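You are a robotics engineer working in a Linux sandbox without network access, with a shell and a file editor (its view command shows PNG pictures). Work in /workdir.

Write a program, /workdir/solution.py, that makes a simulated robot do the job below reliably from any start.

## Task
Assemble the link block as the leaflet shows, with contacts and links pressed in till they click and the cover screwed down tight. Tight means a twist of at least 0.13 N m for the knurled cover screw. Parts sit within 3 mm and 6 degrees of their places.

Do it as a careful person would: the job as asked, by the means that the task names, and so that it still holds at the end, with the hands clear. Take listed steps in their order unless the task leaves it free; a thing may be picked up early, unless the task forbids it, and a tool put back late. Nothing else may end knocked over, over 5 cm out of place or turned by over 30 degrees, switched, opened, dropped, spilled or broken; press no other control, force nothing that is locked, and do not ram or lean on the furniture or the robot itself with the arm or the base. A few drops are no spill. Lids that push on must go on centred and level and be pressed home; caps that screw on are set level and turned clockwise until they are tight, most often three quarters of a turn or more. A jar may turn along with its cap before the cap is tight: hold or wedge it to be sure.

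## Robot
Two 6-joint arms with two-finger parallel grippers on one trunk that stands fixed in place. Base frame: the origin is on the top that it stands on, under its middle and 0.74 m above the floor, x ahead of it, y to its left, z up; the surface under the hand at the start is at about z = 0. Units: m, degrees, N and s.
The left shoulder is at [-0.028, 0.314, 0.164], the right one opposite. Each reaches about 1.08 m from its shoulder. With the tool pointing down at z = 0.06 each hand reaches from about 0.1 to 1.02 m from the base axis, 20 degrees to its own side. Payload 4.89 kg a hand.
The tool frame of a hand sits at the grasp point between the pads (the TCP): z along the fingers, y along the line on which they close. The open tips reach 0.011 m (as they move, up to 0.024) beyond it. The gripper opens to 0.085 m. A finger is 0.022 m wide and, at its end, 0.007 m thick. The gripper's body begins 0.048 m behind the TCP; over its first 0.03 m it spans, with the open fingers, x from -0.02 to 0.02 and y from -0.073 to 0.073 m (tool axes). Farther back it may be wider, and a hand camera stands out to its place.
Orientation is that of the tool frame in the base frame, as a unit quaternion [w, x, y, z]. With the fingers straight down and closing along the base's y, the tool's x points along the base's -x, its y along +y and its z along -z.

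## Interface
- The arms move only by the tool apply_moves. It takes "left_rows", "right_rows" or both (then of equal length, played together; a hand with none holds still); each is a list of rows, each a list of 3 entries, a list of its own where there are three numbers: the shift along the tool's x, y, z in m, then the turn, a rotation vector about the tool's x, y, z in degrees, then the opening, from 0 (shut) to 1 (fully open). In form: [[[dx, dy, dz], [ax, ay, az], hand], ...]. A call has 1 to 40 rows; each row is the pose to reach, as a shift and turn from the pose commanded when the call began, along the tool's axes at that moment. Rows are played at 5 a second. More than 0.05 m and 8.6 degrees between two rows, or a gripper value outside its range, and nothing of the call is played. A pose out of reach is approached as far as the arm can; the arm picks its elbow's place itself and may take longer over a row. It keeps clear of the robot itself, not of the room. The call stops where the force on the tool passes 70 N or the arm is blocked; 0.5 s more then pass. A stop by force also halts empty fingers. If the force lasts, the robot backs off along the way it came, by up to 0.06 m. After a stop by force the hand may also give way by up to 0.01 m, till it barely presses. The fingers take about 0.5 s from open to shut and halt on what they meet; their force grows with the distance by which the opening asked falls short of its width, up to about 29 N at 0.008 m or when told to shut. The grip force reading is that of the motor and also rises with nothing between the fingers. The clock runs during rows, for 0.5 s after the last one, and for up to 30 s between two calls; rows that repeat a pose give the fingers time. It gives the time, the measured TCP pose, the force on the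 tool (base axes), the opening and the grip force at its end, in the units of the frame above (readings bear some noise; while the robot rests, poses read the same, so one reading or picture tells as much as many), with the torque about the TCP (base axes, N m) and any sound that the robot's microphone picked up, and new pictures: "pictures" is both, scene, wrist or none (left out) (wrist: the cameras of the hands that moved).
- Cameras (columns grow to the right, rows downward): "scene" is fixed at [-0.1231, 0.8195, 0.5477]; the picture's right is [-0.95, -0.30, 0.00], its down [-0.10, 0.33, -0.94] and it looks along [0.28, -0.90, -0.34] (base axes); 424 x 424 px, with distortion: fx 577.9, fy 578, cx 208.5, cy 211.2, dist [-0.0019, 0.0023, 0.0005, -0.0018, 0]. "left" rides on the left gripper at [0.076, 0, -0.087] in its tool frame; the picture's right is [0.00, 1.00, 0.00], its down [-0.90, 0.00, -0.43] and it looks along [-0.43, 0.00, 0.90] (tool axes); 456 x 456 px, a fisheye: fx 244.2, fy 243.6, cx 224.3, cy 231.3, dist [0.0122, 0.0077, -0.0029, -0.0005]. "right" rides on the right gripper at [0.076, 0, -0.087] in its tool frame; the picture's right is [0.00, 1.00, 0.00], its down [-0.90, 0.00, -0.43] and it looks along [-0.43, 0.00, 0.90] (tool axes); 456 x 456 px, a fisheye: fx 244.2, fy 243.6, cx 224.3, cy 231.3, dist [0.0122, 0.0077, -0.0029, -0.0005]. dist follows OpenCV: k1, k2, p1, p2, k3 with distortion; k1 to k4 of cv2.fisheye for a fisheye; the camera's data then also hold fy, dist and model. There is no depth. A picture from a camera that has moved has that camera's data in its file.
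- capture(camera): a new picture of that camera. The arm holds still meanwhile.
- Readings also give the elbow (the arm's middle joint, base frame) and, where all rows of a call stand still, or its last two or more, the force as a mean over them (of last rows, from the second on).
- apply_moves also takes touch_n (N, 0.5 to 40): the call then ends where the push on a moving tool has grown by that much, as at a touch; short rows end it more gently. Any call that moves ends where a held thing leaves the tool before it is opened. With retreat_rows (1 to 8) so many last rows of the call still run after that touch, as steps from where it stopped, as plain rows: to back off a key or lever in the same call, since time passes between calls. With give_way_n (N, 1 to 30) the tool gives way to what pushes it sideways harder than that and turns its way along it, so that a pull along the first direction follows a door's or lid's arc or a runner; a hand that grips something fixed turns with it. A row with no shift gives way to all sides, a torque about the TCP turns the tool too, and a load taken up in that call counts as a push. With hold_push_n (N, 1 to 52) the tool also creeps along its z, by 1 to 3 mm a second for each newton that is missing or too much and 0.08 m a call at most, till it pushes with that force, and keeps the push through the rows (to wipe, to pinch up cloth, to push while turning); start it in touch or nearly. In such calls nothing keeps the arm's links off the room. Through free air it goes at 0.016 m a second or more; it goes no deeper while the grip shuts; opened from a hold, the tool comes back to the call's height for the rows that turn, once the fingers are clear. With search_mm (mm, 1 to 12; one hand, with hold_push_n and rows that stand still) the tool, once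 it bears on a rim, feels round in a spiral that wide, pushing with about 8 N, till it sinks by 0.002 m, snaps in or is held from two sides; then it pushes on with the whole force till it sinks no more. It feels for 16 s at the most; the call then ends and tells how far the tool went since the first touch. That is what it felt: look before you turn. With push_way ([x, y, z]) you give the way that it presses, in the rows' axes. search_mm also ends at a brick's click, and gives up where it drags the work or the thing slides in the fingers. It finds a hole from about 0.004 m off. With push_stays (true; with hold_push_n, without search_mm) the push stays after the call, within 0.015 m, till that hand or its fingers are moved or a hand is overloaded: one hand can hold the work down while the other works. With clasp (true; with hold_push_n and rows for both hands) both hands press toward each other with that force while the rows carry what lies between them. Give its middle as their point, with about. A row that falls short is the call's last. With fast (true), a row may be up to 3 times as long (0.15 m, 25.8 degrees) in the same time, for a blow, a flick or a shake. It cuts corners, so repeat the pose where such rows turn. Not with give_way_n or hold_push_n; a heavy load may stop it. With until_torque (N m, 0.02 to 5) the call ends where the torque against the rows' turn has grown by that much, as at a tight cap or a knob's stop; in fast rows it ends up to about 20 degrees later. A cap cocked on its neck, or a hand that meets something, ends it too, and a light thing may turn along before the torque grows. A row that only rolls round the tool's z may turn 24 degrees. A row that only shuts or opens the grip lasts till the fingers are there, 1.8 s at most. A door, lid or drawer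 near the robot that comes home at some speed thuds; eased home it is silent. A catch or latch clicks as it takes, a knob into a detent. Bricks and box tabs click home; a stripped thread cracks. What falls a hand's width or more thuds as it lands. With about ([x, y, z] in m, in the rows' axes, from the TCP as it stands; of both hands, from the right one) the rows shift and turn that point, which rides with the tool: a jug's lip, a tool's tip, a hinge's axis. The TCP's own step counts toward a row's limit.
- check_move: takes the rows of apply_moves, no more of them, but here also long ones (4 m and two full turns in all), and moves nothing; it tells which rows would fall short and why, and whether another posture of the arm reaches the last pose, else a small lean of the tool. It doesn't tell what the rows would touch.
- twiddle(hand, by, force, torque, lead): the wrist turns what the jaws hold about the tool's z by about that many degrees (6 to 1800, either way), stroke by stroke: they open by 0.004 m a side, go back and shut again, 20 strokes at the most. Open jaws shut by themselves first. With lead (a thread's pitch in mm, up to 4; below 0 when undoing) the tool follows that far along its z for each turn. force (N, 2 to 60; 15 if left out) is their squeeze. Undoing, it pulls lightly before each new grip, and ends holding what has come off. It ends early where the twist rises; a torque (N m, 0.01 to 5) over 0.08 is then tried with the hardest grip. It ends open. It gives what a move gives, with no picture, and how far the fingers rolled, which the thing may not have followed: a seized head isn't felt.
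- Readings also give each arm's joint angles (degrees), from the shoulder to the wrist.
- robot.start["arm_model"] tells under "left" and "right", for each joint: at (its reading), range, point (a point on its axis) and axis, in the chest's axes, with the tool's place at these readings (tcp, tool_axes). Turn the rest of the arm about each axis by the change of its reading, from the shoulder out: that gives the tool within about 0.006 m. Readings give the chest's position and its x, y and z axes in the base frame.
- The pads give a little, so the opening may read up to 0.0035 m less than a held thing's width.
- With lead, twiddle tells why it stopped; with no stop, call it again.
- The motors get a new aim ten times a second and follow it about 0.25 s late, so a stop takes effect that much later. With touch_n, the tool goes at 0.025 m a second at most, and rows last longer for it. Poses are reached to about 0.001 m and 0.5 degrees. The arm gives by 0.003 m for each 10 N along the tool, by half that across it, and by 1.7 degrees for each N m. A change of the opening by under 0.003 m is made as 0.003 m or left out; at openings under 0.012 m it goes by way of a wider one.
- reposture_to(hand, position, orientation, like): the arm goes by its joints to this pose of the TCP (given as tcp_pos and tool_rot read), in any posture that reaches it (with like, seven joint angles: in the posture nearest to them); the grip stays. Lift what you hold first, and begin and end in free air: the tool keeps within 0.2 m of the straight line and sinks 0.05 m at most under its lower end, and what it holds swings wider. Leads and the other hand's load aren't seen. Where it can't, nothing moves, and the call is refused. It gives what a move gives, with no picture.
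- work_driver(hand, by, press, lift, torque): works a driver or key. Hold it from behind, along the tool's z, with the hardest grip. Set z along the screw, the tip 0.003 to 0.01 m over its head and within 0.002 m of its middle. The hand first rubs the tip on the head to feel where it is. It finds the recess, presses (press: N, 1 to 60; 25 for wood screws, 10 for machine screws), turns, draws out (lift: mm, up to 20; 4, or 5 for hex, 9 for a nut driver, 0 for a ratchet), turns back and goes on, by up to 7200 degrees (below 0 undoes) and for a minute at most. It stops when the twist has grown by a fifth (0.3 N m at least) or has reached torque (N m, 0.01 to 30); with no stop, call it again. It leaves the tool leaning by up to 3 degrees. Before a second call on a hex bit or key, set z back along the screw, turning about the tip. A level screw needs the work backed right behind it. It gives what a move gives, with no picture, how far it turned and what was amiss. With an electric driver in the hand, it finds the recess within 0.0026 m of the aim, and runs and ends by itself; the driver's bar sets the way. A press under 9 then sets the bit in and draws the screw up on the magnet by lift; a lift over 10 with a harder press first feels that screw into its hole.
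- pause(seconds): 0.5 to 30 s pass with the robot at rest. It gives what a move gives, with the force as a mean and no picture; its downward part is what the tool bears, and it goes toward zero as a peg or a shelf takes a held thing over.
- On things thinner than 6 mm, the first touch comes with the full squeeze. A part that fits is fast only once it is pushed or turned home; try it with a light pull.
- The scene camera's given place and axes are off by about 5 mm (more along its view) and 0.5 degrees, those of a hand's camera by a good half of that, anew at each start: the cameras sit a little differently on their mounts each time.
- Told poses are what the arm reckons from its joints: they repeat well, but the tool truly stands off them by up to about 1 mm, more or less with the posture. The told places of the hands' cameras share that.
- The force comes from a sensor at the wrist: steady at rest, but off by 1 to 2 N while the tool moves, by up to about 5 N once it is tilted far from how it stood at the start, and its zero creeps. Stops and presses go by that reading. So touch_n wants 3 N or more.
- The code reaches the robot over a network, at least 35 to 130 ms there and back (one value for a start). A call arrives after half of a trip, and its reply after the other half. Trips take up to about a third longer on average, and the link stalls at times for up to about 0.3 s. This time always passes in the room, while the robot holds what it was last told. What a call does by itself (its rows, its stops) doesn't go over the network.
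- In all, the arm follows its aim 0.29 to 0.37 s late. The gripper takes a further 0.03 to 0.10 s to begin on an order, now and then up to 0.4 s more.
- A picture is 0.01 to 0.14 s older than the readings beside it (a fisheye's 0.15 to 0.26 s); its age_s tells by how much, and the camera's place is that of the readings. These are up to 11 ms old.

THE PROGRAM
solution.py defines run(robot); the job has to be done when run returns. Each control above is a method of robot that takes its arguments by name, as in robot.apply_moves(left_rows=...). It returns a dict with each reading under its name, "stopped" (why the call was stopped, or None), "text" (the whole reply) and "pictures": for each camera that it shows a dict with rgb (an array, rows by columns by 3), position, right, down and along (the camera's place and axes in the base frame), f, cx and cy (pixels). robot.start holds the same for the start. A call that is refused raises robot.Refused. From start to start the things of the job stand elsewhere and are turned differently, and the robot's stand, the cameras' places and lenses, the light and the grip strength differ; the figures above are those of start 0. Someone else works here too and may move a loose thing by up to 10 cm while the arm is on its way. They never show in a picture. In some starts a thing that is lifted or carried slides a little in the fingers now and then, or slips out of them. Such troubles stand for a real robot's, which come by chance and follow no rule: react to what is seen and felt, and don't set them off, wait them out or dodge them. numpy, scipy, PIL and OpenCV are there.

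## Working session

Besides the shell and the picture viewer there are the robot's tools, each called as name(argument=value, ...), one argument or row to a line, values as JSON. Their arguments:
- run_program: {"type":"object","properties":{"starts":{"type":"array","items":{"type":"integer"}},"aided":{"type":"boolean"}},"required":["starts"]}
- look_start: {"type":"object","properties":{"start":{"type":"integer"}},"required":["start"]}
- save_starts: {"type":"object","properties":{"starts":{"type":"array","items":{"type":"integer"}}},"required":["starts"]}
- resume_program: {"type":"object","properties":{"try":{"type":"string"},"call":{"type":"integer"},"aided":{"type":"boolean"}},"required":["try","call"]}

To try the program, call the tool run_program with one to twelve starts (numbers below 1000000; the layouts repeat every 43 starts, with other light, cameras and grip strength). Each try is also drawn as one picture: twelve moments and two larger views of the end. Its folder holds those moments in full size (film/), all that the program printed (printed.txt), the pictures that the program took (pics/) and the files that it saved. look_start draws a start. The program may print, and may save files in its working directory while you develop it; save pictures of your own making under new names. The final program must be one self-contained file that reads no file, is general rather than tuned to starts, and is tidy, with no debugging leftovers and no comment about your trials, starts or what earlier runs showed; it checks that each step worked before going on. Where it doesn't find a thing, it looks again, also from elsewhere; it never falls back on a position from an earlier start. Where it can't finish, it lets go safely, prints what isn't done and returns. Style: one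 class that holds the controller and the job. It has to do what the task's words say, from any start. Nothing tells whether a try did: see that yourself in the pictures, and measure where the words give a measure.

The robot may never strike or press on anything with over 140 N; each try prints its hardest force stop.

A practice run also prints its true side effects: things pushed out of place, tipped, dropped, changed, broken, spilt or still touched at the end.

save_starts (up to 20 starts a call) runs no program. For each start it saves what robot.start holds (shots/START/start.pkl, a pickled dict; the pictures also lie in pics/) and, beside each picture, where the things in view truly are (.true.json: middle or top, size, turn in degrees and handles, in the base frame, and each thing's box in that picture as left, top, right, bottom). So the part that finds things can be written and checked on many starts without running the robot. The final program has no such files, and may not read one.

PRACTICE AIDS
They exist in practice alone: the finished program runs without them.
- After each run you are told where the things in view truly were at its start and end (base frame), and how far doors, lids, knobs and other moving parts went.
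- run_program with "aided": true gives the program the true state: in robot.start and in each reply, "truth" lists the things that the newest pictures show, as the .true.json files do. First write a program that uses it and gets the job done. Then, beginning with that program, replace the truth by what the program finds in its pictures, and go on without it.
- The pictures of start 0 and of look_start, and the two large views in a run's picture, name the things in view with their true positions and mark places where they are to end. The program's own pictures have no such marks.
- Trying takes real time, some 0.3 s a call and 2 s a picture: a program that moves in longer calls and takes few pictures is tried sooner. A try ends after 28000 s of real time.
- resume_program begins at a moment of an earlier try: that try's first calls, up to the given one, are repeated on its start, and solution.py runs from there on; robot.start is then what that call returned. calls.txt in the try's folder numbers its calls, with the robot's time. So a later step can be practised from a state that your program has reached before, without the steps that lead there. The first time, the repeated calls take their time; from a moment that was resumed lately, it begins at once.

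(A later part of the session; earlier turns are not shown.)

```bash
cd /workdir && wc -l dev/final.py dev/tail.py && cat dev/final.py
```

```text
  609 dev/final.py
   37 dev/tail.py
  646 total
"""Assembles the link block: contacts, links, barriers, cover and cover screws.

The left arm does the work and finds everything with its wrist camera; the right
arm is folded out of its way. A thing's pose is (x, y, z, yaw), its frame has x
pointing away from the robot, and a hand pose is (x, y, z, yaw, lean) of the
point between the fingertips. Units are m, N and degrees.
"""
import cv2
import numpy as np
from scipy.optimize import least_squares
from scipy.spatial.transform import Rotation

TIP = 0.0238                                  # fingertips beyond the TCP
CAMERA = np.array([0.076, 0, -0.087 - TIP])   # wrist camera from the fingertips, tool axes
CLEAR = 0.125                                 # fingertip height that clears all the work

# The kit: places on the base and on the two trays.
SOCKETS = [(x, y) for x in (0.022, -0.022) for y in (0.04, 0, -0.04)]   # back row first
PHASES = {'red': (0, 0.04), 'yellow': (0, 0), 'blue': (0, -0.04)}
GROOVES = [(0, 0.02), (0, -0.02)]
POSTS = [(0, 0.07), (0, -0.07)]
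CONTACT_HOLES = [(x, y) for y in (-0.033, 0.033) for x in (0.06, 0, -0.06)]
LINK_SLOTS = [(-0.0526, y) for y in (0.046, 0, -0.046)]
BARRIER_SLOTS = [(0.0497, 0.046), (0.0497, 0.0038)]
SCREW_HOLES = [(0.0235, -0.0442), (0.0776, -0.0442)]

# Colour, outline and height by which each thing is first picked out.
OUTLINES = {'base': ('blue', (0.084, 0.164), 0.033),
            'contact tray': ('green', (0.186, 0.130), 0.012),
            'link tray': ('green', (0.201, 0.136), 0.012),
            'cover': ('amber', (0.054, 0.164), 0.026)}
OVERVIEWS = [(0.36, -0.2, 0.23, 0, 0), (0.34, -0.08, 0.28, 0, 0),
             (0.34, -0.3, 0.24, 0, 0), (0.24, -0.2, 0.3, -90, 0)]

# Kinds of model edge, and the mix of colours in which each one brightens outward.
RIM, FOOT, HOLE, LINE, AMBER, KNOB = range(6)
CHANNELS = np.array([[1 / 3] * 3] * 4 + [[-0.7, 0, 0.7], [0.7, 0, -0.7]])


class LinkBlockAssembler:

    def __init__(self, robot):
        self.robot = robot
        self.state = robot.start
        self.opening = {'left': 0.3, 'right': 0.1}
        self.picture = None
        self.grey = None
        self.mount = np.zeros(6)
        self.level = 0.0
        self.models = self.edge_models()
        self.poses = {}
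        self.clicked = False
        self.aim = {hand: self.tool(hand) for hand in self.opening}

    # ---------------------------------------------------------------- motion

    @staticmethod
    def attitude(yaw, lean):
        """Tool axes; a positive lean tips the wrist toward the camera's side."""
        return Rotation.from_euler('ZY', [yaw, 180 - lean], degrees=True).as_matrix()

    @staticmethod
    def turn(yaw):
        c, s = np.cos(np.radians(yaw)), np.sin(np.radians(yaw))
        return np.array([[c, -s], [s, c]])

    def tool(self, hand='left'):
        w, x, y, z = self.state[hand + '_tool_rot']
        return np.array(self.state[hand + '_tcp_pos']), Rotation.from_quat([x, y, z, w]).as_matrix()

    def here(self, hand='left'):
        tcp, axes = self.tool(hand)
        yaw = (np.degrees(np.arctan2(-axes[0, 1], axes[1, 1])) + 225) % 360 - 225
        return np.r_[tcp + axes[:, 2] * TIP, yaw, -np.degrees(np.arcsin(axes[2, 0]))]

    def rows(self, path, opening, hand='left'):
        tcp, axes = self.aim[hand]
        rows = []
        for pose in path:
            goal = self.attitude(*pose[3:])
            shift = axes.T @ (pose[:3] - goal[:, 2] * TIP - tcp)
            swing = Rotation.from_matrix(axes.T @ goal).as_rotvec(degrees=True)
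            rows.append([shift.tolist(), swing.tolist(), opening])
        return rows

    @staticmethod
    def line(start, goal, step, swing):
        way = np.asarray(goal) - start
        count = int(max(np.linalg.norm(way[:3]) / step, np.linalg.norm(way[3:]) / swing)) + 1
        return [start + way * (i + 1) / count for i in range(count)]

    def note(self, reply):
        self.state = reply
        self.picture = reply.get('pictures', {}).get('left')
        for line in reply['text'].split('\n'):
            if line.startswith('heard'):
                self.clicked = 'pop' not in line and (self.clicked or 'snap' in line)
        return reply['stopped']

    def play(self, rows, hand='left', **options):
        """Plays rows and keeps track of the pose that the arm was last told."""
        stopped = self.note(self.robot.apply_moves(**{hand + '_rows': rows}, **options))
        (tcp, axes), (real_tcp, real_axes) = self.aim[hand], self.tool(hand)
        way = axes @ rows[-1][0]
        if stopped and "row's line" in stopped:
            self.aim[hand] = tcp + way * ((real_tcp - tcp) @ way) / (way @ way), axes
        elif stopped or 'hold_push_n' in options:
            self.aim[hand] = real_tcp, real_axes
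        else:
            tcp, axes = tcp + way, axes @ Rotation.from_rotvec(rows[-1][1], degrees=True).as_matrix()
            share = 0.25 if np.linalg.norm(way) > 0.005 and 'touch_n' not in options else 0
            self.aim[hand] = (tcp + share * (real_tcp - tcp),
                              Rotation.from_matrix(np.stack([axes, real_axes])).mean([1 - share, share]).as_matrix())
        if stopped and 'left the tool' in stopped:
            raise LookupError('dropped')
        return stopped

    def move(self, goal, look=False, step=0.045, hand='left'):
        """Goes to a hand pose through free air."""
        path = self.line(self.here(hand), goal, step, 8)
        while path:
            part, path = path[:20], path[20:]
            rest = [] if path else part[-1:] * (3 if look else 1)
            options = {'pictures': 'wrist'} if look and not path else {}
            stopped = self.play(self.rows(part + rest, self.opening[hand], hand), hand, **options)
            if stopped:
                raise RuntimeError(f'the {hand} arm was stopped: {stopped}')

    def rise(self, height=CLEAR):
        pose = self.here()
        if pose[2] < height - 0.004:
            pose[2] = height
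            self.move(pose, step=0.02)

    def travel(self, goal, look=True, height=CLEAR):
        """Goes up, across and down to a hand pose."""
        goal = np.array(goal, float)
        if np.abs(self.here() - goal)[:2].max() > 0.006 or np.abs(self.here() - goal)[3:].max() > 4:
            self.rise(height)
            if goal[2] < height - 0.004:
                self.move(np.r_[goal[:2], height, goal[3:]])
        self.move(goal, look)

    def feel(self, shift, force, step=0.004):
        """Shifts the hand until it meets that force; tells whether it did."""
        way = self.aim['left'][1].T @ shift
        count = min(int(np.linalg.norm(way) / step) + 1, 38)
        rows = [[(way * min(i + 1, count) / count).tolist(), [0, 0, 0], self.opening['left']]
                for i in range(count + 1)]
        return bool(self.play(rows, touch_n=force))

    def lower(self, height, force, step=0.004):
        return self.feel([0, 0, height - self.here()[2]], force, step)

    def fingers(self, opening):
        self.opening['left'] = opening
        self.play([[[0, 0, 0], [0, 0, 0], opening]] * 2)
        return self.state['left_opening']

    def reaches(self, *poses):
        start, path = self.here(), []
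        for pose in poses:
            path += self.line(start, pose, 0.1, 45)
            start = path[-1]
        return 'every row is in reach' in self.robot.check_move(left_rows=self.rows(path, 0.45))['text']

    # ---------------------------------------------------------------- vision

    @staticmethod
    def edge_models():
        """Edge points of each thing: x, y, z, outward normal and kind."""
        def box(centre, size, z, kind, margin=0.0025, pitch=0.004):
            points = []
            for axis in (0, 1):
                half = size[1 - axis] / 2 - margin
                for t in np.linspace(-half, half, int(2 * half / pitch) + 2) if half > 0 else ():
                    for normal in np.eye(2)[[axis, axis]] * [[1], [-1]]:
                        points.append([*(centre + normal * size[axis] / 2 + t * normal[::-1]), z, *normal, kind])
            return points

        def ring(centre, diameter, z, kind):
            angles = np.linspace(0, 2 * np.pi, 20, endpoint=False)
            return [[*(centre + n * diameter / 2), z, *n, kind] for n in np.c_[np.cos(angles), np.sin(angles)]]

        def tray(size):
            return box((0, 0), size, 0.016, RIM, 0.008, 0.006) + box((0, 0), size, 0, FOOT, 0.008, 0.006)

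        models = {
            'base': [box((0, 0), (0.0839, 0.1637), 0.033, RIM, 0.005), box((0, 0), (0.0839, 0.1637), 0.003, FOOT, 0.005)]
            + [box(at, (0.0147, 0.018), 0.033, HOLE, 0.003) for at in SOCKETS]
            + [box(at, (0.077, 0.0048), 0.033, HOLE, 0.003, 0.005) for at in GROOVES],
            'contact tray': [tray((0.1858, 0.130))] + [ring(at, 0.0265, 0.016, LINE) for at in CONTACT_HOLES],
            'link tray': [tray((0.2012, 0.136))]
            + [box(at, (0.0686, 0.0186), 0.016, LINE) for at in LINK_SLOTS]
            + [box(at, (0.0809, 0.0078), 0.016, LINE, pitch=0.006) for at in BARRIER_SLOTS]
            + [ring(at, 0.0245, 0.016, LINE) for at in SCREW_HOLES],
            'cover': [box((0, 0), (0.0537, 0.1637), 0.026, AMBER, 0.006), ring((0, 0), 0.018, 0.041, KNOB)]}
        return {name: np.vstack(parts) for name, parts in models.items()}

    def camera(self, picture=None, mount=None):
        """A picture with the camera's place corrected for how it sits on its mount."""
        picture = picture or self.picture
        mount = self.mount if mount is None else mount
        u, _, v = np.linalg.svd(np.stack([picture['right'], picture['down'], picture['along']], 1))
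        return dict(picture, place=picture['position'] + u @ v @ mount[:3],
                    axes=u @ v @ Rotation.from_rotvec(mount[3:], degrees=True).as_matrix())

    @staticmethod
    def project(camera, points):
        x, y, z = np.moveaxis((points - camera['place']) @ camera['axes'], -1, 0)
        radius = np.hypot(x, y) + 1e-12
        angle = np.arctan2(radius, z)
        scale = angle * np.polyval([*camera['dist'][3::-1], 1], angle ** 2) / radius
        return np.stack([camera['cx'] + camera['f'] * x * scale, camera['cy'] + camera['fy'] * y * scale], -1)

    @staticmethod
    def in_sight(camera, pixels):
        """Whether pixels lie in the image circle and above the fingers."""
        u, v = pixels[..., 0] - camera['cx'], pixels[..., 1] - camera['cy']
        return (np.hypot(u, v) < 255) & (np.abs(u) < 220) & (v > -227) & (v < 21)

    def colours(self, camera, pixels):
        """Colours at these pixels, with the bench as (1, 1, 1)."""
        pixels = pixels.astype(np.float32)
        return cv2.remap(camera['rgb'].astype(np.float32), pixels[..., 0], pixels[..., 1], cv2.INTER_CUBIC,
                         borderMode=cv2.BORDER_REPLICATE) / (1 if self.grey is None else self.grey)

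    def top_view(self, centre, size, cell, yaw=0):
        """The newest picture laid onto a level plane: colours, what is in sight, and x, y."""
        camera = self.camera()
        spans = [np.arange(-int(s / cell / 2), int(s / cell / 2) + 1) * cell for s in size]
        xy = np.stack(np.meshgrid(*spans, indexing='ij'), -1) @ self.turn(yaw).T + centre[:2]
        pixels = self.project(camera, np.dstack([xy, np.full(xy.shape[:2], centre[2])]))
        return self.colours(camera, pixels), self.in_sight(camera, pixels), xy

    @staticmethod
    def likeness(image, colour):
        """From -1 to 1, how much each pixel has that colour."""
        r, g, b = np.moveaxis(np.log(np.maximum(image, 0) + 0.04), -1, 0)
        margins = {'green': (g - r - 0.12, g - b - 0.02), 'blue': (b - r - 0.25, b - g - 0.12),
                   'amber': (r - b - 0.7, r - g - 0.25), 'brass': (r - b - 0.25, r - g),
                   'red': (r - g - 0.55, 0.4 + b - g), 'yellow': (g - b - 0.6, r - g)}
        return np.clip(np.minimum(*margins[colour]) * 10, -1, 1)

    def rectangles(self, score, size, cell, border, count):
        """The best places (row, column, yaw, score) for a rectangle with a clear border."""
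        reach = int((np.hypot(*size) / 2 + border) / cell) + 2
        grid = np.stack(np.meshgrid(*[np.arange(-reach, reach + 1) * cell] * 2, indexing='ij'), -1)
        yaws, maps = np.arange(-90, 90, 3), []
        for yaw in yaws:
            gap = (np.abs(grid @ self.turn(yaw)) - np.array(size) / 2).max(-1)
            inside = np.clip(0.5 - gap / cell, 0, 1)
            kernel = inside * (1 + (gap > -border)) - (1 - inside) * (gap < border)
            maps.append(cv2.filter2D(score.astype(np.float32), -1, (kernel / np.abs(kernel).sum()).astype(np.float32),
                                     borderType=cv2.BORDER_CONSTANT))
        best, which, places = np.max(maps, 0), np.argmax(maps, 0), []
        for _ in range(count):
            i, j = np.unravel_index(best.argmax(), best.shape)
            places.append((i, j, yaws[which[i, j]], best[i, j]))
            cv2.circle(best, (int(j), int(i)), int(0.7 * min(size) / cell), -1, -1)
        return places

    def placed(self, model, pose):
        return np.c_[model[:, :2] @ self.turn(pose[3]).T, model[:, 2]] + pose[:3]

    def profiles(self, camera, model, pose, reach):
        """Edge strength across each visible model point, in quarter pixels out to reach."""
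        points = self.placed(model, pose)
        outward = np.c_[model[:, 3:5] @ self.turn(pose[3]).T, np.zeros(len(model))]
        pixels, kind = self.project(camera, points), model[:, 5].astype(int)
        facing = ((camera['place'] - points) * outward).sum(1) > 0
        shown = self.in_sight(camera, pixels) & (kind != np.where(facing, RIM, FOOT))
        if shown.sum() < 25:
            return None
        points, outward, pixels, kind = points[shown], outward[shown], pixels[shown], kind[shown]
        along = self.project(camera, points + np.cross(outward, [0, 0, 1e-4])) - pixels
        along /= np.linalg.norm(along, axis=1, keepdims=True)
        normal = along[:, ::-1] * [-1, 1]
        normal *= np.sign((normal * (self.project(camera, points + outward * 1e-4) - pixels)).sum(1))[:, None]
        across = pixels[:, None] + np.arange(-reach - 2, reach + 2.01, 0.25)[:, None] * normal[:, None]
        colour = sum(self.colours(camera, across + k * along[:, None]) for k in (-1.2, 0, 1.2)) / 3
        level = (colour * CHANNELS[kind][:, None]).sum(2)
        before, after = level[:, :-16], level[:, 16:]
        ridge = 2 * level[:, 8:-8] - np.maximum(before, after) - (before + after) / 2
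        strength = np.where((kind == LINE)[:, None], ridge, level[:, 12:-4] - level[:, 4:-12])
        return model[shown], pixels, normal, strength

    def edges(self, camera, model, pose, reach):
        """The picture's edges next to the model's: points, pixels, normals, and how many were sought."""
        found = self.profiles(camera, model, pose, reach)
        if found is None:
< truncated lines 296-307 >
...era, edges, pose):
        return ((self.project(camera, self.placed(edges[0], pose)) - edges[1]) * edges[2]).sum(1)

    def fit(self, name, pose):
        """Fits a thing's edges to the newest picture; gives its pose and the share that agree."""
        camera, model, pose = self.camera(), self.models[name], np.array(pose, float)
        height = pose[2]
        grid = np.stack(np.meshgrid(*[np.linspace(-1, 1, n) for n in (17, 17, 1, 9)]), -1).reshape(-1, 4)
        for span in np.array([[0.008, 0.008, 0, 4], [0.002, 0.002, 0, 1]]):
            found = self.profiles(camera, model, pose, 20)
            if found is None:
                return pose, 0
            votes = np.clip(found[3] / 0.1, 0, 1) ** 2 / 2 + np.clip(found[3] / 0.5, 0, 1)
            votes = cv2.GaussianBlur(votes, (0, 0), span[0] * 300, sigmaY=0.01)
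            slopes = np.stack([self.misfit(camera, found, pose + d / 100) * 100 for d in np.diag(span)])
            index = np.clip(np.rint((grid @ slopes + 20) * 4).astype(int), 0, votes.shape[1] - 1)
            pose += grid[votes[np.arange(len(votes)), index].sum(1).argmax()] * span
        for reach in (2, 1.5):
            found = self.edges(camera, model, pose, reach)
            if found is None:
                return pose, 0
            stiffness = 1e4 if name == 'cover' else 500
            pose = least_squares(lambda p: np.r_[self.misfit(camera, found, p), [(p[2] - height) * stiffness] * 4],
                                 pose, loss='cauchy', f_scale=0.4, x_scale=[1e-3, 1e-3, 1e-3, 1]).x
        agree = np.abs(self.misfit(camera, found, pose)) < 0.8
        if min(np.abs(found[0][agree, 3:5]).sum(0)) < 8:
            return pose, 0
        return pose, agree.sum() / found[3]

    def search(self, name):
        """Looks for a thing all over the newest picture."""
        colour, size, z = OUTLINES[name]
        image, shown, xy = self.top_view(np.array([0.32, -0.22, z]), (0.56, 0.8), 0.0025)
        fits = [self.fit(name, [*xy[i, j], self.level, yaw + flip])
                for i, j, yaw, score in self.rectangles(self.likeness(image, colour) * shown, size, 0.0025, 0.008, 2)
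                for flip in ((0, 180) if name == 'link tray' else (0,)) if score > 0.1]
        pose, share = max(fits, key=lambda f: f[1], default=(None, 0))
        return pose if share > 0.4 else None

    def find(self, name):
        """Finds a thing anew, from one overview after another."""
        for overview in OVERVIEWS:
            self.travel(overview)
            if self.grey is None:
                image, shown, _ = self.top_view(np.array([0.3, -0.2, 0]), (0.36, 0.6), 0.004)
                light = image[shown].mean(1)
                self.grey = np.median(image[shown][light > np.median(light)], 0)
            pose = self.search(name)
            if pose is not None:
                self.poses[name] = pose
                return
        raise RuntimeError(f'the {name} was not found')

    def confirm(self, name):
        """Measures a thing in the newest picture; false if it has moved and had to be found anew."""
        known = self.poses[name]
        pose, share = self.fit(name, [*known[:2], self.level, known[3]])
        self.log('confirm', name, pose, share)
        if share < 0.4:
            self.find(name)
            return False
        self.poses[name] = pose
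        return np.abs(pose - known)[:2].max() < 0.005 and abs(pose[3] - known[3]) < 3

    def spot(self, name, at, z, yaw=0, lean=0):
        """The hand pose over a place on a thing."""
        pose = self.poses[name]
        return np.r_[pose[:2] + self.turn(pose[3]) @ at, pose[2] + z, pose[3] + yaw, lean]

    def hover(self, name, at, z, yaw=0, lean=0, height=CLEAR):
        """Hovers over a place on a thing until the thing is seen to be there."""
        if name not in self.poses:
            self.find(name)
        for _ in range(5):
            self.travel(self.spot(name, at, z, yaw, lean), height=height)
            if self.confirm(name):
                return
        raise RuntimeError(f'the {name} could not be made out from close by')

    def under_camera(self, at, yaw, lean=0, short=0):
        """The place for the fingertips that brings the camera over a place, less so much."""
        offset = (self.attitude(yaw, lean) @ CAMERA)[:2]
        return at - offset * (1 - short / np.linalg.norm(offset))

    def calibrate(self):
        """Finds how the camera sits on the hand, from views of the base on several sides."""
        for _ in range(3):
            self.find('base')
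            views = []
            for yaw, lean, z, short in ((0, 0, 0.11, 0.03), (-180, 0, 0.11, 0.03), (-180, 25, 0.14, 0.12),
                                        (-90, 20, 0.11, 0.1), (0, -20, 0.11, 0)):
                self.travel(self.spot('base', self.under_camera((0, 0), yaw, lean, short), z, yaw, lean), height=z)
                pose, share = self.fit('base', self.poses['base'])
                if share > 0.4:
                    views.append((self.picture, self.edges(self.camera(), self.models['base'], pose, 1.5)))
            if len(views) < 5:
                continue

            def misfits(x):
                return [self.misfit(self.camera(picture, x[:6]), edges, x[6:]) for picture, edges in views]

            scale = np.array([0.006] * 3 + [0.6] * 3 + [1, 1, 0.003, 1000])
            x = least_squares(lambda x: np.concatenate(misfits(x) + [x / scale]), np.r_[self.mount, pose],
                              loss='cauchy', f_scale=0.4, x_scale=[1e-3] * 3 + [1] * 3 + [1e-3] * 3 + [1]).x
            self.log('calibrate', x, [np.median(np.abs(m)) for m in misfits(x)])
            if max(np.median(np.abs(m)) for m in misfits(x)) < 0.7:
                self.mount, self.poses['base'], self.level = x[:6], x[6:], x[8]
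                return
        raise RuntimeError('the camera could not be calibrated on the base')

    def fill(self, at, size):
        """Drops the edges of the base that a part now hides."""
        model = self.models['base']
        self.models['base'] = model[(np.abs(model[:, :2] - at) > np.array(size) / 2).any(1) | (model[:, 5] != HOLE)]

    def log(self, *a):
        pass

    # ------------------------------------------------------------------- job

    def take(self, goal, opening, width):
        """Lowers the open hand from its hover, grips and lifts; tells whether it holds that width."""
        self.opening['left'] = opening
        above = np.r_[goal[:2], self.here()[2], goal[3:]]
        self.move(above)
        blocked = self.lower(goal[2], 8)
        if blocked or abs(self.fingers(0) - width) > 0.0018:
            self.fingers(opening)
            self.rise()
            return False
        self.feel([0, 0, 0.02], 15)
        self.rise()
        return abs(self.state['left_opening'] - width) < 0.0018

    def insert(self, goal, depth, force):
        """Lowers the held part into its place, feeling for the way in where it meets the rim."""
        above = np.r_[goal[:2], goal[2] + depth + 0.005, goal[3:]]
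        self.move(above, step=0.02)
        self.lower(goal[2] - 0.006, min(force, 8), 0.003)
        if self.here()[2] > goal[2] + depth / 2:
            self.play([[[0, 0, 0], [0, 0, 0], 0]] * 3, hold_push_n=max(force, 9), search_mm=5,
                      push_way=(self.tool()[1].T @ [0, 0, -1]).tolist())
        elif force > 5:
            self.lower(goal[2] - 0.01, force, 0.002)
        self.log('insert', self.here() - goal, self.clicked)
        return self.here()[2] < goal[2] + depth / 2

    def press(self, at, top, force):
        """Presses on a part of the block with shut fingertips; gives how far it stands proud."""
        goal = self.spot('base', at, top, -90)
        self.rise(goal[2] + 0.012)
        self.opening['left'] = 0
        self.move(goal + [0, 0, 0.012, 0, 0])
        self.lower(goal[2] - 0.012, force, 0.002)
        proud = self.here()[2] - goal[2]
        self.log('press', proud, self.clicked)
        self.move(goal + [0, 0, 0.012, 0, 0], step=0.01)
        return proud

    def fit_contact(self, hole, socket):
        for _ in range(3):
            self.opening['left'] = 0.3
            self.hover('contact tray', self.under_camera(hole, -90), 0.07, -90, height=0.11)
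            image, _, xy = self.top_view(self.spot('contact tray', hole, 0.044), (0.04, 0.04), 0.0003)
            i, j, yaw, score = self.rectangles(self.likeness(image, 'brass'), (0.0132, 0.0165), 0.0003, 0.002, 1)[0]
            self.log('contact', xy[i, j], yaw, score, xy[i, j] - self.spot('contact tray', hole, 0)[:2])
            tray = self.poses['contact tray']
            at, yaw = (xy[i, j] - tray[:2]) @ self.turn(tray[3]), yaw - 90 - tray[3]
            self.hover('contact tray', at, 0.06, yaw, height=0.06)
            if self.take(self.spot('contact tray', at, 0.030, yaw), 0.3, 0.013):
                break
        else:
            raise RuntimeError('a contact could not be taken')
        self.clicked = False
        self.hover('base', socket, 0.09, -90)
        if not self.insert(self.spot('base', socket, 0.037, -90), 0.02, 17):
            raise RuntimeError('a contact does not go in')
        self.fingers(0.3)
        self.press(socket, 0.051, 28)
        self.fill(socket, (0.02, 0.022))

    def slide_tray(self):
        """Draws the link tray away from the right arm's foot if the links are out of reach there."""
        for shift in np.arange(0, 0.046, 0.005):
            poses = [self.spot('link tray', slot, z, -90, 20) + [shift - 0.006, 0, 0, 0, 0]
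                     for slot in LINK_SLOTS for z in (0.08, 0.028, 0.08)]
            if self.reaches(*poses):
                break
        self.log('slide', shift)
        if shift:
            self.opening['left'] = 0.17
            self.hover('link tray', BARRIER_SLOTS[1], 0.07)
            self.move(self.spot('link tray', BARRIER_SLOTS[1], 0.06))
            self.lower(self.level + 0.023, 8)
            self.fingers(0)
            self.feel([shift, 0, 0], 12, 0.003)
            self.fingers(0.17)
            self.poses['link tray'][0] += shift

    def lean_for(self, at, z, yaw, leans):
        """The first lean at which a place on the link tray is well within reach."""
        for lean in leans:
            goal = self.spot('link tray', at, z, yaw, lean)
            above = goal + [0, 0, CLEAR - z, 0, 0]
            if self.reaches(above, goal, above + [0.005, -0.015, 0, 0, 0]):
                return lean
        return leans[-1]

    def fit_link(self, slot, place):
        lean = self.lean_for(slot, 0.029, -90, (20, 28))
        for _ in range(3):
            self.opening['left'] = 0.42
            self.hover('link tray', slot, 0.07, -90, lean)
            if self.take(self.spot('link tray', slot, 0.029, -90, lean), 0.42, 0.024):
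                break
        else:
            raise RuntimeError('a link could not be taken')
        self.clicked = False
        self.hover('base', place, 0.1, -90, lean)
        if not self.insert(self.spot('base', place, 0.056, -90, lean), 0.016, 15):
            raise RuntimeError('a link does not go in')
        self.fingers(0.42)
        self.press(place, 0.065, 32)

    def fit_barrier(self, slot, groove):
        lean = self.lean_for(slot, 0.038, 0, (0, 12, 24))
        for _ in range(3):
            self.opening['left'] = 0.17
            self.hover('link tray', slot, 0.07, 0, lean)
            if self.take(self.spot('link tray', slot, 0.038, 0, lean), 0.17, 0.003):
                break
        else:
            raise RuntimeError('a barrier could not be taken')
        self.hover('base', groove, 0.11, 0, lean)
        if not self.insert(self.spot('base', groove, 0.057, 0, lean), 0.008, 5):
            raise RuntimeError('a barrier does not go in')
        self.fingers(0.09)
        self.rise(0.09)
        self.press(groove, 0.067, 5)
        self.fill(groove, (0.08, 0.008))

    def fit_cover(self):
        for _ in range(3):
            self.opening['left'] = 0.4
            self.hover('cover', self.under_camera((0, 0), 0, 0, 0.04), 0.09)
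            self.hover('cover', (0, 0), 0.07, height=0.07)
            if self.take(self.spot('cover', (0, 0), 0.029), 0.4, 0.018):
                break
        else:
            raise RuntimeError('the cover could not be taken')
        self.hover('base', (0.02, 0), CLEAR)
        self.move(self.spot('base', (0, 0), 0.095), look=True)
        self.log('cover in hand', *self.fit('cover', self.here()[:4] - [0, 0, 0.029, 0]), self.here())
        if not self.insert(self.spot('base', (0, 0), 0.076), 0.004, 5):
            raise RuntimeError('the cover does not go on')
        self.fingers(0.4)

    def fit_screw(self, hole, post):
        lean = self.lean_for(hole, 0.0215, -90, (20, 28))
        for _ in range(3):
            self.opening['left'] = 0.42
            self.hover('link tray', hole, 0.07, -90, lean)
            if self.take(self.spot('link tray', hole, 0.0215, -90, lean), 0.42, 0.02):
                break
        else:
            raise RuntimeError('a screw could not be taken')
        self.hover('base', post, 0.11, -90, lean)
        if not self.insert(self.spot('base', post, 0.0845, -90, lean), 0.004, 4):
            raise RuntimeError('a screw does not go in')
        self.fingers(0.36)
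        self.hover('base', post, CLEAR, 0)
        self.move(self.spot('base', post, 0.1))
        self.lower(self.spot('base', post, 0.083)[2], 6)
        for _ in range(4):
            if self.note(self.robot.twiddle(hand='left', by=900, force=15, lead=1.0, torque=0.17)):
                break
        self.aim['left'] = self.tool()
        self.opening['left'] = 0.36
        self.rise(0.11)
        self.press(post, 0.086, 5)

    def assemble(self):
        self.move((0.38, 0.06, 0.25, 0, 0))
        for place in ((0.3, -0.27, 0.38), (0.3, -0.2, 0.64), (0.13, -0.07, 0.62)):
            self.move((*place, 0, 0), hand='right')
        self.calibrate()
        for hole, socket in zip(CONTACT_HOLES, SOCKETS):
            self.fit_contact(hole, socket)
        self.hover('link tray', (0.04, 0.046), CLEAR, -90, 10)
        self.slide_tray()
        self.hover('link tray', (0.02, 0.046), CLEAR, -90, 10)
        shares = np.array([[self.likeness(self.top_view(self.spot('link tray', slot, 0.036), (0.012, 0.006), 0.001,
                                                        self.poses['link tray'][3])[0], colour).mean()
                            for slot in LINK_SLOTS] for colour in PHASES])
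        self.log('colours', shares)
        for share, place in zip(shares, PHASES.values()):
            self.fit_link(LINK_SLOTS[share.argmax()], place)
        for slot, groove in zip(BARRIER_SLOTS, GROOVES):
            self.fit_barrier(slot, groove)
        self.fit_cover()
        for hole, post in zip(SCREW_HOLES, POSTS):
            self.fit_screw(hole, post)
        self.travel(OVERVIEWS[0])


def run(robot):
    LinkBlockAssembler(robot).assemble()
```

```bash
cd /workdir && cat dev/tail.py && ls runs | tail -20 && cat tools/cam.py tools/mont.py
```

```text
import pickle as _pk, sys as _sys, traceback as _tb
class _Spy:
    def __init__(s, robot):
        s._r = robot; s.start = robot.start; s.Refused = robot.Refused; s.n = 0; s.f = open('log.txt', 'w'); s.job = None
    def w(s, *a):
        def f(x):
            if isinstance(x, str): return x
            try: return np.array2string(np.asarray(x, float), precision=4, suppress_small=True, max_line_width=300).replace('\n', '')
            except Exception: return str(x)
        print(*[f(x) for x in a], file=s.f, flush=True)
    def __getattr__(s, name):
        def call(**k):
            r = getattr(s._r, name)(**k); s.n += 1
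            who = '<'.join([f.name for f in _tb.extract_stack()[::-1] if f.name not in ('call', 'play', 'run', '<module>', 'assemble', '<lambda>', '_run_code', '_run_module_as_main')][:3])
            if name == 'check_move':
                s.w(f'#{s.n} check', r['text'][:110].replace('\n', ' ')); return r
            extra = [l for l in r['text'].split('\n') if not l.startswith(('left_', 'right_', 'chest', 'time_s', 'left joints', 'right joints', 'pictures', 'hardest', 'stops so'))]
            q = r['left_tool_rot']; R = Rotation.from_quat([*q[1:], q[0]]).as_matrix(); tip = np.array(r['left_tcp_pos']) + R[:, 2] * TIP
            s.w(f"#{s.n} t{r['time_s']} {who}", (tip * 1e3).round(1), 'F', r['left_force'], 'o', r['left_opening'], r['left_finger_force'], {a: b for a, b in k.items() if 'rows' not in a and a != 'pictures'} or '',
                str(extra or '').replace('the force on the tool changed by as much as was asked', 'TOUCH').replace("; the commanded pose now lies on the row's line, as far along as the tool got", ''))
            for c, p in r.get('pictures', {}).items():
                _pk.dump({'pic': p, 'r': {a: b for a, b in r.items() if a != 'pictures'}, 'who': who, 'mount': s.job.mount, 'grey': s.job.grey, 'level': s.job.level, 'poses': dict(s.job.poses)}, open(f'p_{s.n:03d}.pkl', 'wb'))
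            if r.get('pictures') and 'truth' in r:
                for t in r['truth']:
                    d = np.array(t['centre']) - tip
                    if np.hypot(*d[:2]) < 0.02 and d[2] > -0.035 and r['left_finger_force'] > 10 and 'base' not in t['name']:
                        s.w('      held', t['name'], (R.T @ d * 1e3).round(1), 'yaw', t['yaw'], 'tilt', t['tilt'])
            return r
        return call
def run(robot):
    spy = _Spy(robot); job = LinkBlockAssembler(spy); spy.job = job; job.log = lambda *a: spy.w('   >>', *a)
    try:
        DEV_ENTRY(job) if 'DEV_ENTRY' in globals() else job.assemble()
    except Exception:
        spy.w(_tb.format_exc()); print(_tb.format_exc()[-300:])
015_start0
016_start0
017_start1
017_start12
017_start18
017_start23
017_start3
017_start7
018_start0
018_start1
018_start3
019_start0
020_start10
020_start2
020_start4
020_start5
020_start6
020_start7
020_start8
020_start9
import numpy as np, json, cv2
from PIL import Image
def load(f):
    c=json.load(open(f.replace('.png','.json'))); c={k:(np.array(v) if isinstance(v,list) else v) for k,v in c.items()}
    c['rgb']=np.array(Image.open(f).convert('RGB')); return c
def proj(c,P):
    P=np.asarray(P,float); d=P-c['position']; x=d@c['right'];y=d@c['down'];z=d@c['along']; k=c['dist']
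    if c['model']=='fisheye':
        r=np.hypot(x,y)+1e-12; t=np.arctan2(r,z); td=t*(1+k[0]*t**2+k[1]*t**4+k[2]*t**6+k[3]*t**8)
        return np.stack([c['cx']+c['f']*td*x/r,c['cy']+c['fy']*td*y/r],-1)
    x=x/z;y=y/z;r2=x*x+y*y;s=1+k[0]*r2+k[1]*r2*r2
    return np.stack([c['cx']+c['f']*(x*s+2*k[2]*x*y+k[3]*(r2+2*x*x)),c['cy']+c['fy']*(y*s+k[2]*(r2+2*y*y)+2*k[3]*x*y)],-1)
def ray(c,uv):
    uv=np.asarray(uv,float);x=(uv[...,0]-c['cx'])/c['f'];y=(uv[...,1]-c['cy'])/c['fy'];k=c['dist']
    td=np.hypot(x,y)+1e-12;t=td.copy()
    for _ in range(8): t=td/(1+k[0]*t**2+k[1]*t**4+k[2]*t**6+k[3]*t**8)
    s=np.sin(t)/td
    return (x*s)[...,None]*c['right']+(y*s)[...,None]*c['down']+np.cos(t)[...,None]*c['along']
def onz(c,uv,z):
    d=ray(c,uv); return c['position']+d*((z-c['position'][2])/d[...,2])[...,None]
def plane(c,o,u,v,w,h,res):
    a=(np.arange(int(w/res))+.5)*res-w/2;b=(np.arange(int(h/res))+.5)*res-h/2
    P=np.array(o)+a[None,:,None]*np.array(u)+b[:,None,None]*np.array(v)
    m=proj(c,P).astype(np.float32)
    return cv2.remap(c['rgb'],m[...,0],m[...,1],cv2.INTER_CUBIC)
def ortho(c,o,w,h,res,yaw=0):
    a=np.radians(yaw);f=np.array([np.cos(a),np.sin(a),0]);l=np.array([-np.sin(a),np.cos(a),0])
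    return plane(c,o,-l,-f,w,h,res)
import glob,pickle
from scipy.spatial.transform import Rotation as Rot
def pk(run,pat='*'):
    fs=sorted(glob.glob(f'/workdir/runs/{run}*/{pat}.pkl'),key=lambda f:f[-7:])
    return [pickle.load(open(f,'rb')) for f in fs]
def grid(im,res,step=0.01,c=(255,0,0)):
    im=im.copy();h,w=im.shape[:2]
    for i in range(-40,41):
        for k in range(-40,41):
            x=int(round(w/2+i*step/res-.5));y=int(round(h/2+k*step/res-.5))
            if 0<=x<w and 0<=y<h: cv2.circle(im,(x,y),3 if i==k==0 else 1,c,-1)
    return im
def ld(run,pat): return [pickle.load(open(f,'rb')) for f in sorted(glob.glob(f'/workdir/runs/{run}/{pat}*.pkl'),key=lambda f:f[-7:])]
def th(p,n): return [t for t in p['r']['truth'] if n in t['name'] and t['centre'][1]<0.07]
import sys
from PIL import Image, ImageDraw
def mont(files,out,cols=3,scale=1.0,crop=None,labels=None):
    ims=[Image.open(f).convert('RGB') if isinstance(f,str) else Image.fromarray(f) for f in files]
    if crop: ims=[i.crop(crop) for i in ims]
    ims=[i.resize((int(i.width*scale),int(i.height*scale)),Image.BICUBIC) for i in ims]
    w=max(i.width for i in ims);h=max(i.height for i in ims)
    rows=(len(ims)+cols-1)//cols
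    M=Image.new('RGB',(w*cols,h*rows))
    for k,i in enumerate(ims):
        M.paste(i,((k%cols)*w,(k//cols)*h))
        t=labels[k] if labels else (files[k][-28:] if isinstance(files[k],str) else str(k))
        ImageDraw.Draw(M).text(((k%cols)*w+3,(k//cols)*h+3),t,fill=(255,255,0))
    M.save(out)
if __name__=='__main__':
    mont(sys.argv[4:],sys.argv[1],int(sys.argv[2]),float(sys.argv[3]))
```

```bash
cd /workdir && sed -n 292,310p dev/final.py; grep -n ">>" runs/020_start2/log.txt | cut -c1-150 | tail -62
```

```text
            return None
        model, pixels, normal, strength = found
        peak = strength.argmax(1)
        inner = np.clip(peak, 1, strength.shape[1] - 2)
        a, b, c = (strength[np.arange(len(peak)), inner + k] for k in (-1, 0, 1))
        offset = (inner + np.clip(0.5 * (a - c) / np.minimum(a - 2 * b + c, -1e-9), -1, 1)) / 4 - reach
        clear = (peak == inner) & (b > 0.035)
        if clear.sum() < 15:
            return None
        return model[clear], (pixels + offset[:, None] * normal)[clear], normal[clear], len(clear)

    def misfit(self, camera, edges, pose):
        return ((self.project(camera, self.placed(edges[0], pose)) - edges[1]) * edges[2]).sum(1)

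    def fit(self, name, pose):
        """Fits a thing's edges to the newest picture; gives its pose and the share that agree."""
        camera, model, pose = self.camera(), self.models[name], np.array(pose, float)
        height = pose[2]
        grid = np.stack(np.meshgrid(*[np.linspace(-1, 1, n) for n in (17, 17, 1, 9)]), -1).reshape(-1, 4)
70:   >> confirm contact tray [ 0.2297 -0.0488  0.0003 17.181 ] 0.8172
71:   >> contact [ 0.1824 -0.0953] -3. 0.3807 [0.0003 0.0027]
73:   >> confirm contact tray [ 0.2296 -0.0487 -0.     17.2146] 0.932
82:   >> confirm base [ 0.3417 -0.2514  0.0005 -9.0974] 0.7613
86:   >> insert [ 0.0006  0.0014 -0.0012 -0.0795  2.7858] 1.
91:   >> press -0.0005 1.
96:   >> confirm contact tray [ 0.2293 -0.0488 -0.0003 17.1462] 0.9505
97:   >> contact [0.2772 0.0004] 39. 0.747 [0.0003 0.    ]
99:   >> confirm contact tray [ 0.2296 -0.049  -0.0002 17.1704] 0.9048
108:   >> confirm base [ 0.3415 -0.2518 -0.0002 -9.2769] 0.8218
112:   >> insert [-0.0002  0.0009  0.0014  0.3599  0.7573] 0.
117:   >> press 0.0003 1.
122:   >> confirm contact tray [ 0.2293 -0.0486  0.     17.2031] 0.973
123:   >> contact [ 0.2199 -0.0171] 27. 0.5493 [0.0003 0.    ]
125:   >> confirm contact tray [ 0.2295 -0.0491  0.0002 17.1956] 0.94
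134:   >> confirm base [ 0.3411 -0.2512  0.0001 -8.9802] 0.8247
138:   >> insert [ 0.0007 -0.0001  0.0002 -0.1031  0.1615] 1.
143:   >> press -0. 1.
148:   >> confirm contact tray [ 0.229  -0.0488  0.0002 17.5042] 0.982
149:   >> contact [ 0.1639 -0.0365] 54. 0.3735 [ 0.0021 -0.0012]
151:   >> confirm contact tray [ 0.2293 -0.0486  0.0001 17.609 ] 0.9464
160:   >> confirm base [ 0.3412 -0.251  -0.     -8.9878] 0.7644
164:   >> insert [-0.     -0.0017 -0.0004  0.0664  0.236 ] 1.
169:   >> press -0.0001 1.
174:   >> confirm link tray [ 0.2647 -0.4394 -0.0001 -6.8972] 0.753
176:   >> slide 0.
178:   >> confirm link tray [ 0.2652 -0.4393  0.0006 -7.101 ] 0.7738
179:   >> colours [[-1.  1. -1.] [-1. -1.  1.] [ 1. -1. -1.]]
183:   >> confirm link tray [ 0.2652 -0.4389  0.0003 -7.0085] 0.7524
192:   >> confirm base [ 0.3407 -0.2528 -0.0009 -8.7864] 0.5286
196:   >> insert [ 0.001   0.0016  0.0018 -0.1588  0.657 ] 1.
201:   >> press 0.001 1.
207:   >> confirm link tray [ 0.2649 -0.4391  0.     -6.9818] 0.7711
216:   >> confirm base [ 0.3409 -0.25   -0.0006 -8.9815] 0.6543
220:   >> insert [ 0.0009 -0.0008  0.0008  0.1039  0.4117] 1.
225:   >> press 0.0008 1.
231:   >> confirm link tray [ 0.2647 -0.4392  0.0003 -6.9887] 0.7552
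240:   >> confirm base [ 0.3407 -0.2507 -0.0006 -9.0078] 0.75
244:   >> insert [ 0.0008 -0.0008  0.0013 -0.1902  0.2478] 1.
249:   >> press 0.0008 1.
255:   >> confirm link tray [ 0.2647 -0.4393 -0.0002 -6.8803] 0.8807
264:   >> confirm base [ 0.342  -0.2507 -0.0001 -9.0407] 0.7464
268:   >> insert [-0.0002  0.0012  0.0012 -0.0207 -0.9228] 0.
273:   >> press -0.0001 1.
280:   >> confirm link tray [ 0.2644 -0.4392  0.0001 -7.0688] 0.9685
289:   >> confirm base [ 0.3423 -0.2504 -0.0003 -8.9272] 0.6184
293:   >> insert [-0.0021  0.0011  0.002   0.5313  0.9907] 0.
298:   >> press 0.0181 0.
304:   >> confirm cover [ 0.23   -0.239   0.0001  4.6526] 0.959
306:   >> confirm cover [ 0.2298 -0.2392  0.0001  4.6207] 0.9079
314:   >> confirm base [ 0.3415 -0.2504 -0.0002 -8.9255] 0.7083
317:   >> cover in hand [ 0.3411 -0.2531  0.0697 -8.4177] 0. [ 0.3415 -0.2514  0.0987 -8.8326  0.0265]
321:   >> insert [ 0.0006  0.001  -0.0006 -0.0437 -1.1011] 0.
327:   >> confirm link tray [ 0.2643 -0.4398 -0.     -7.0966] 0.8746
336:   >> confirm base [ 0.3406 -0.2533 -0.0005 -8.8343] 0.8615
340:   >> insert [0.0011 0.0024 0.     0.1871 0.2928] 0.
344:   >> confirm base [ 0.3422 -0.2499 -0.0003 -9.0311] 0.5667
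353:   >> press 0.0001 0.
359:   >> confirm link tray [ 0.2641 -0.4397 -0.0001 -7.0645] 0.8799
368:   >> confirm base [ 0.3408 -0.2497 -0.0004 -8.7827] 0.
378:   >> EVENT fit_screw ((0.0776, -0.0442), (0, -0.07)) RuntimeError('the base was not found') [  0.2404  -0.1998   0.2996 -89.9192   0.0808]
380:   >> EVENT now knurled cover screw [ 0.259 -0.18   0.01 ] -19. 90. [-0.004  0.024]
```

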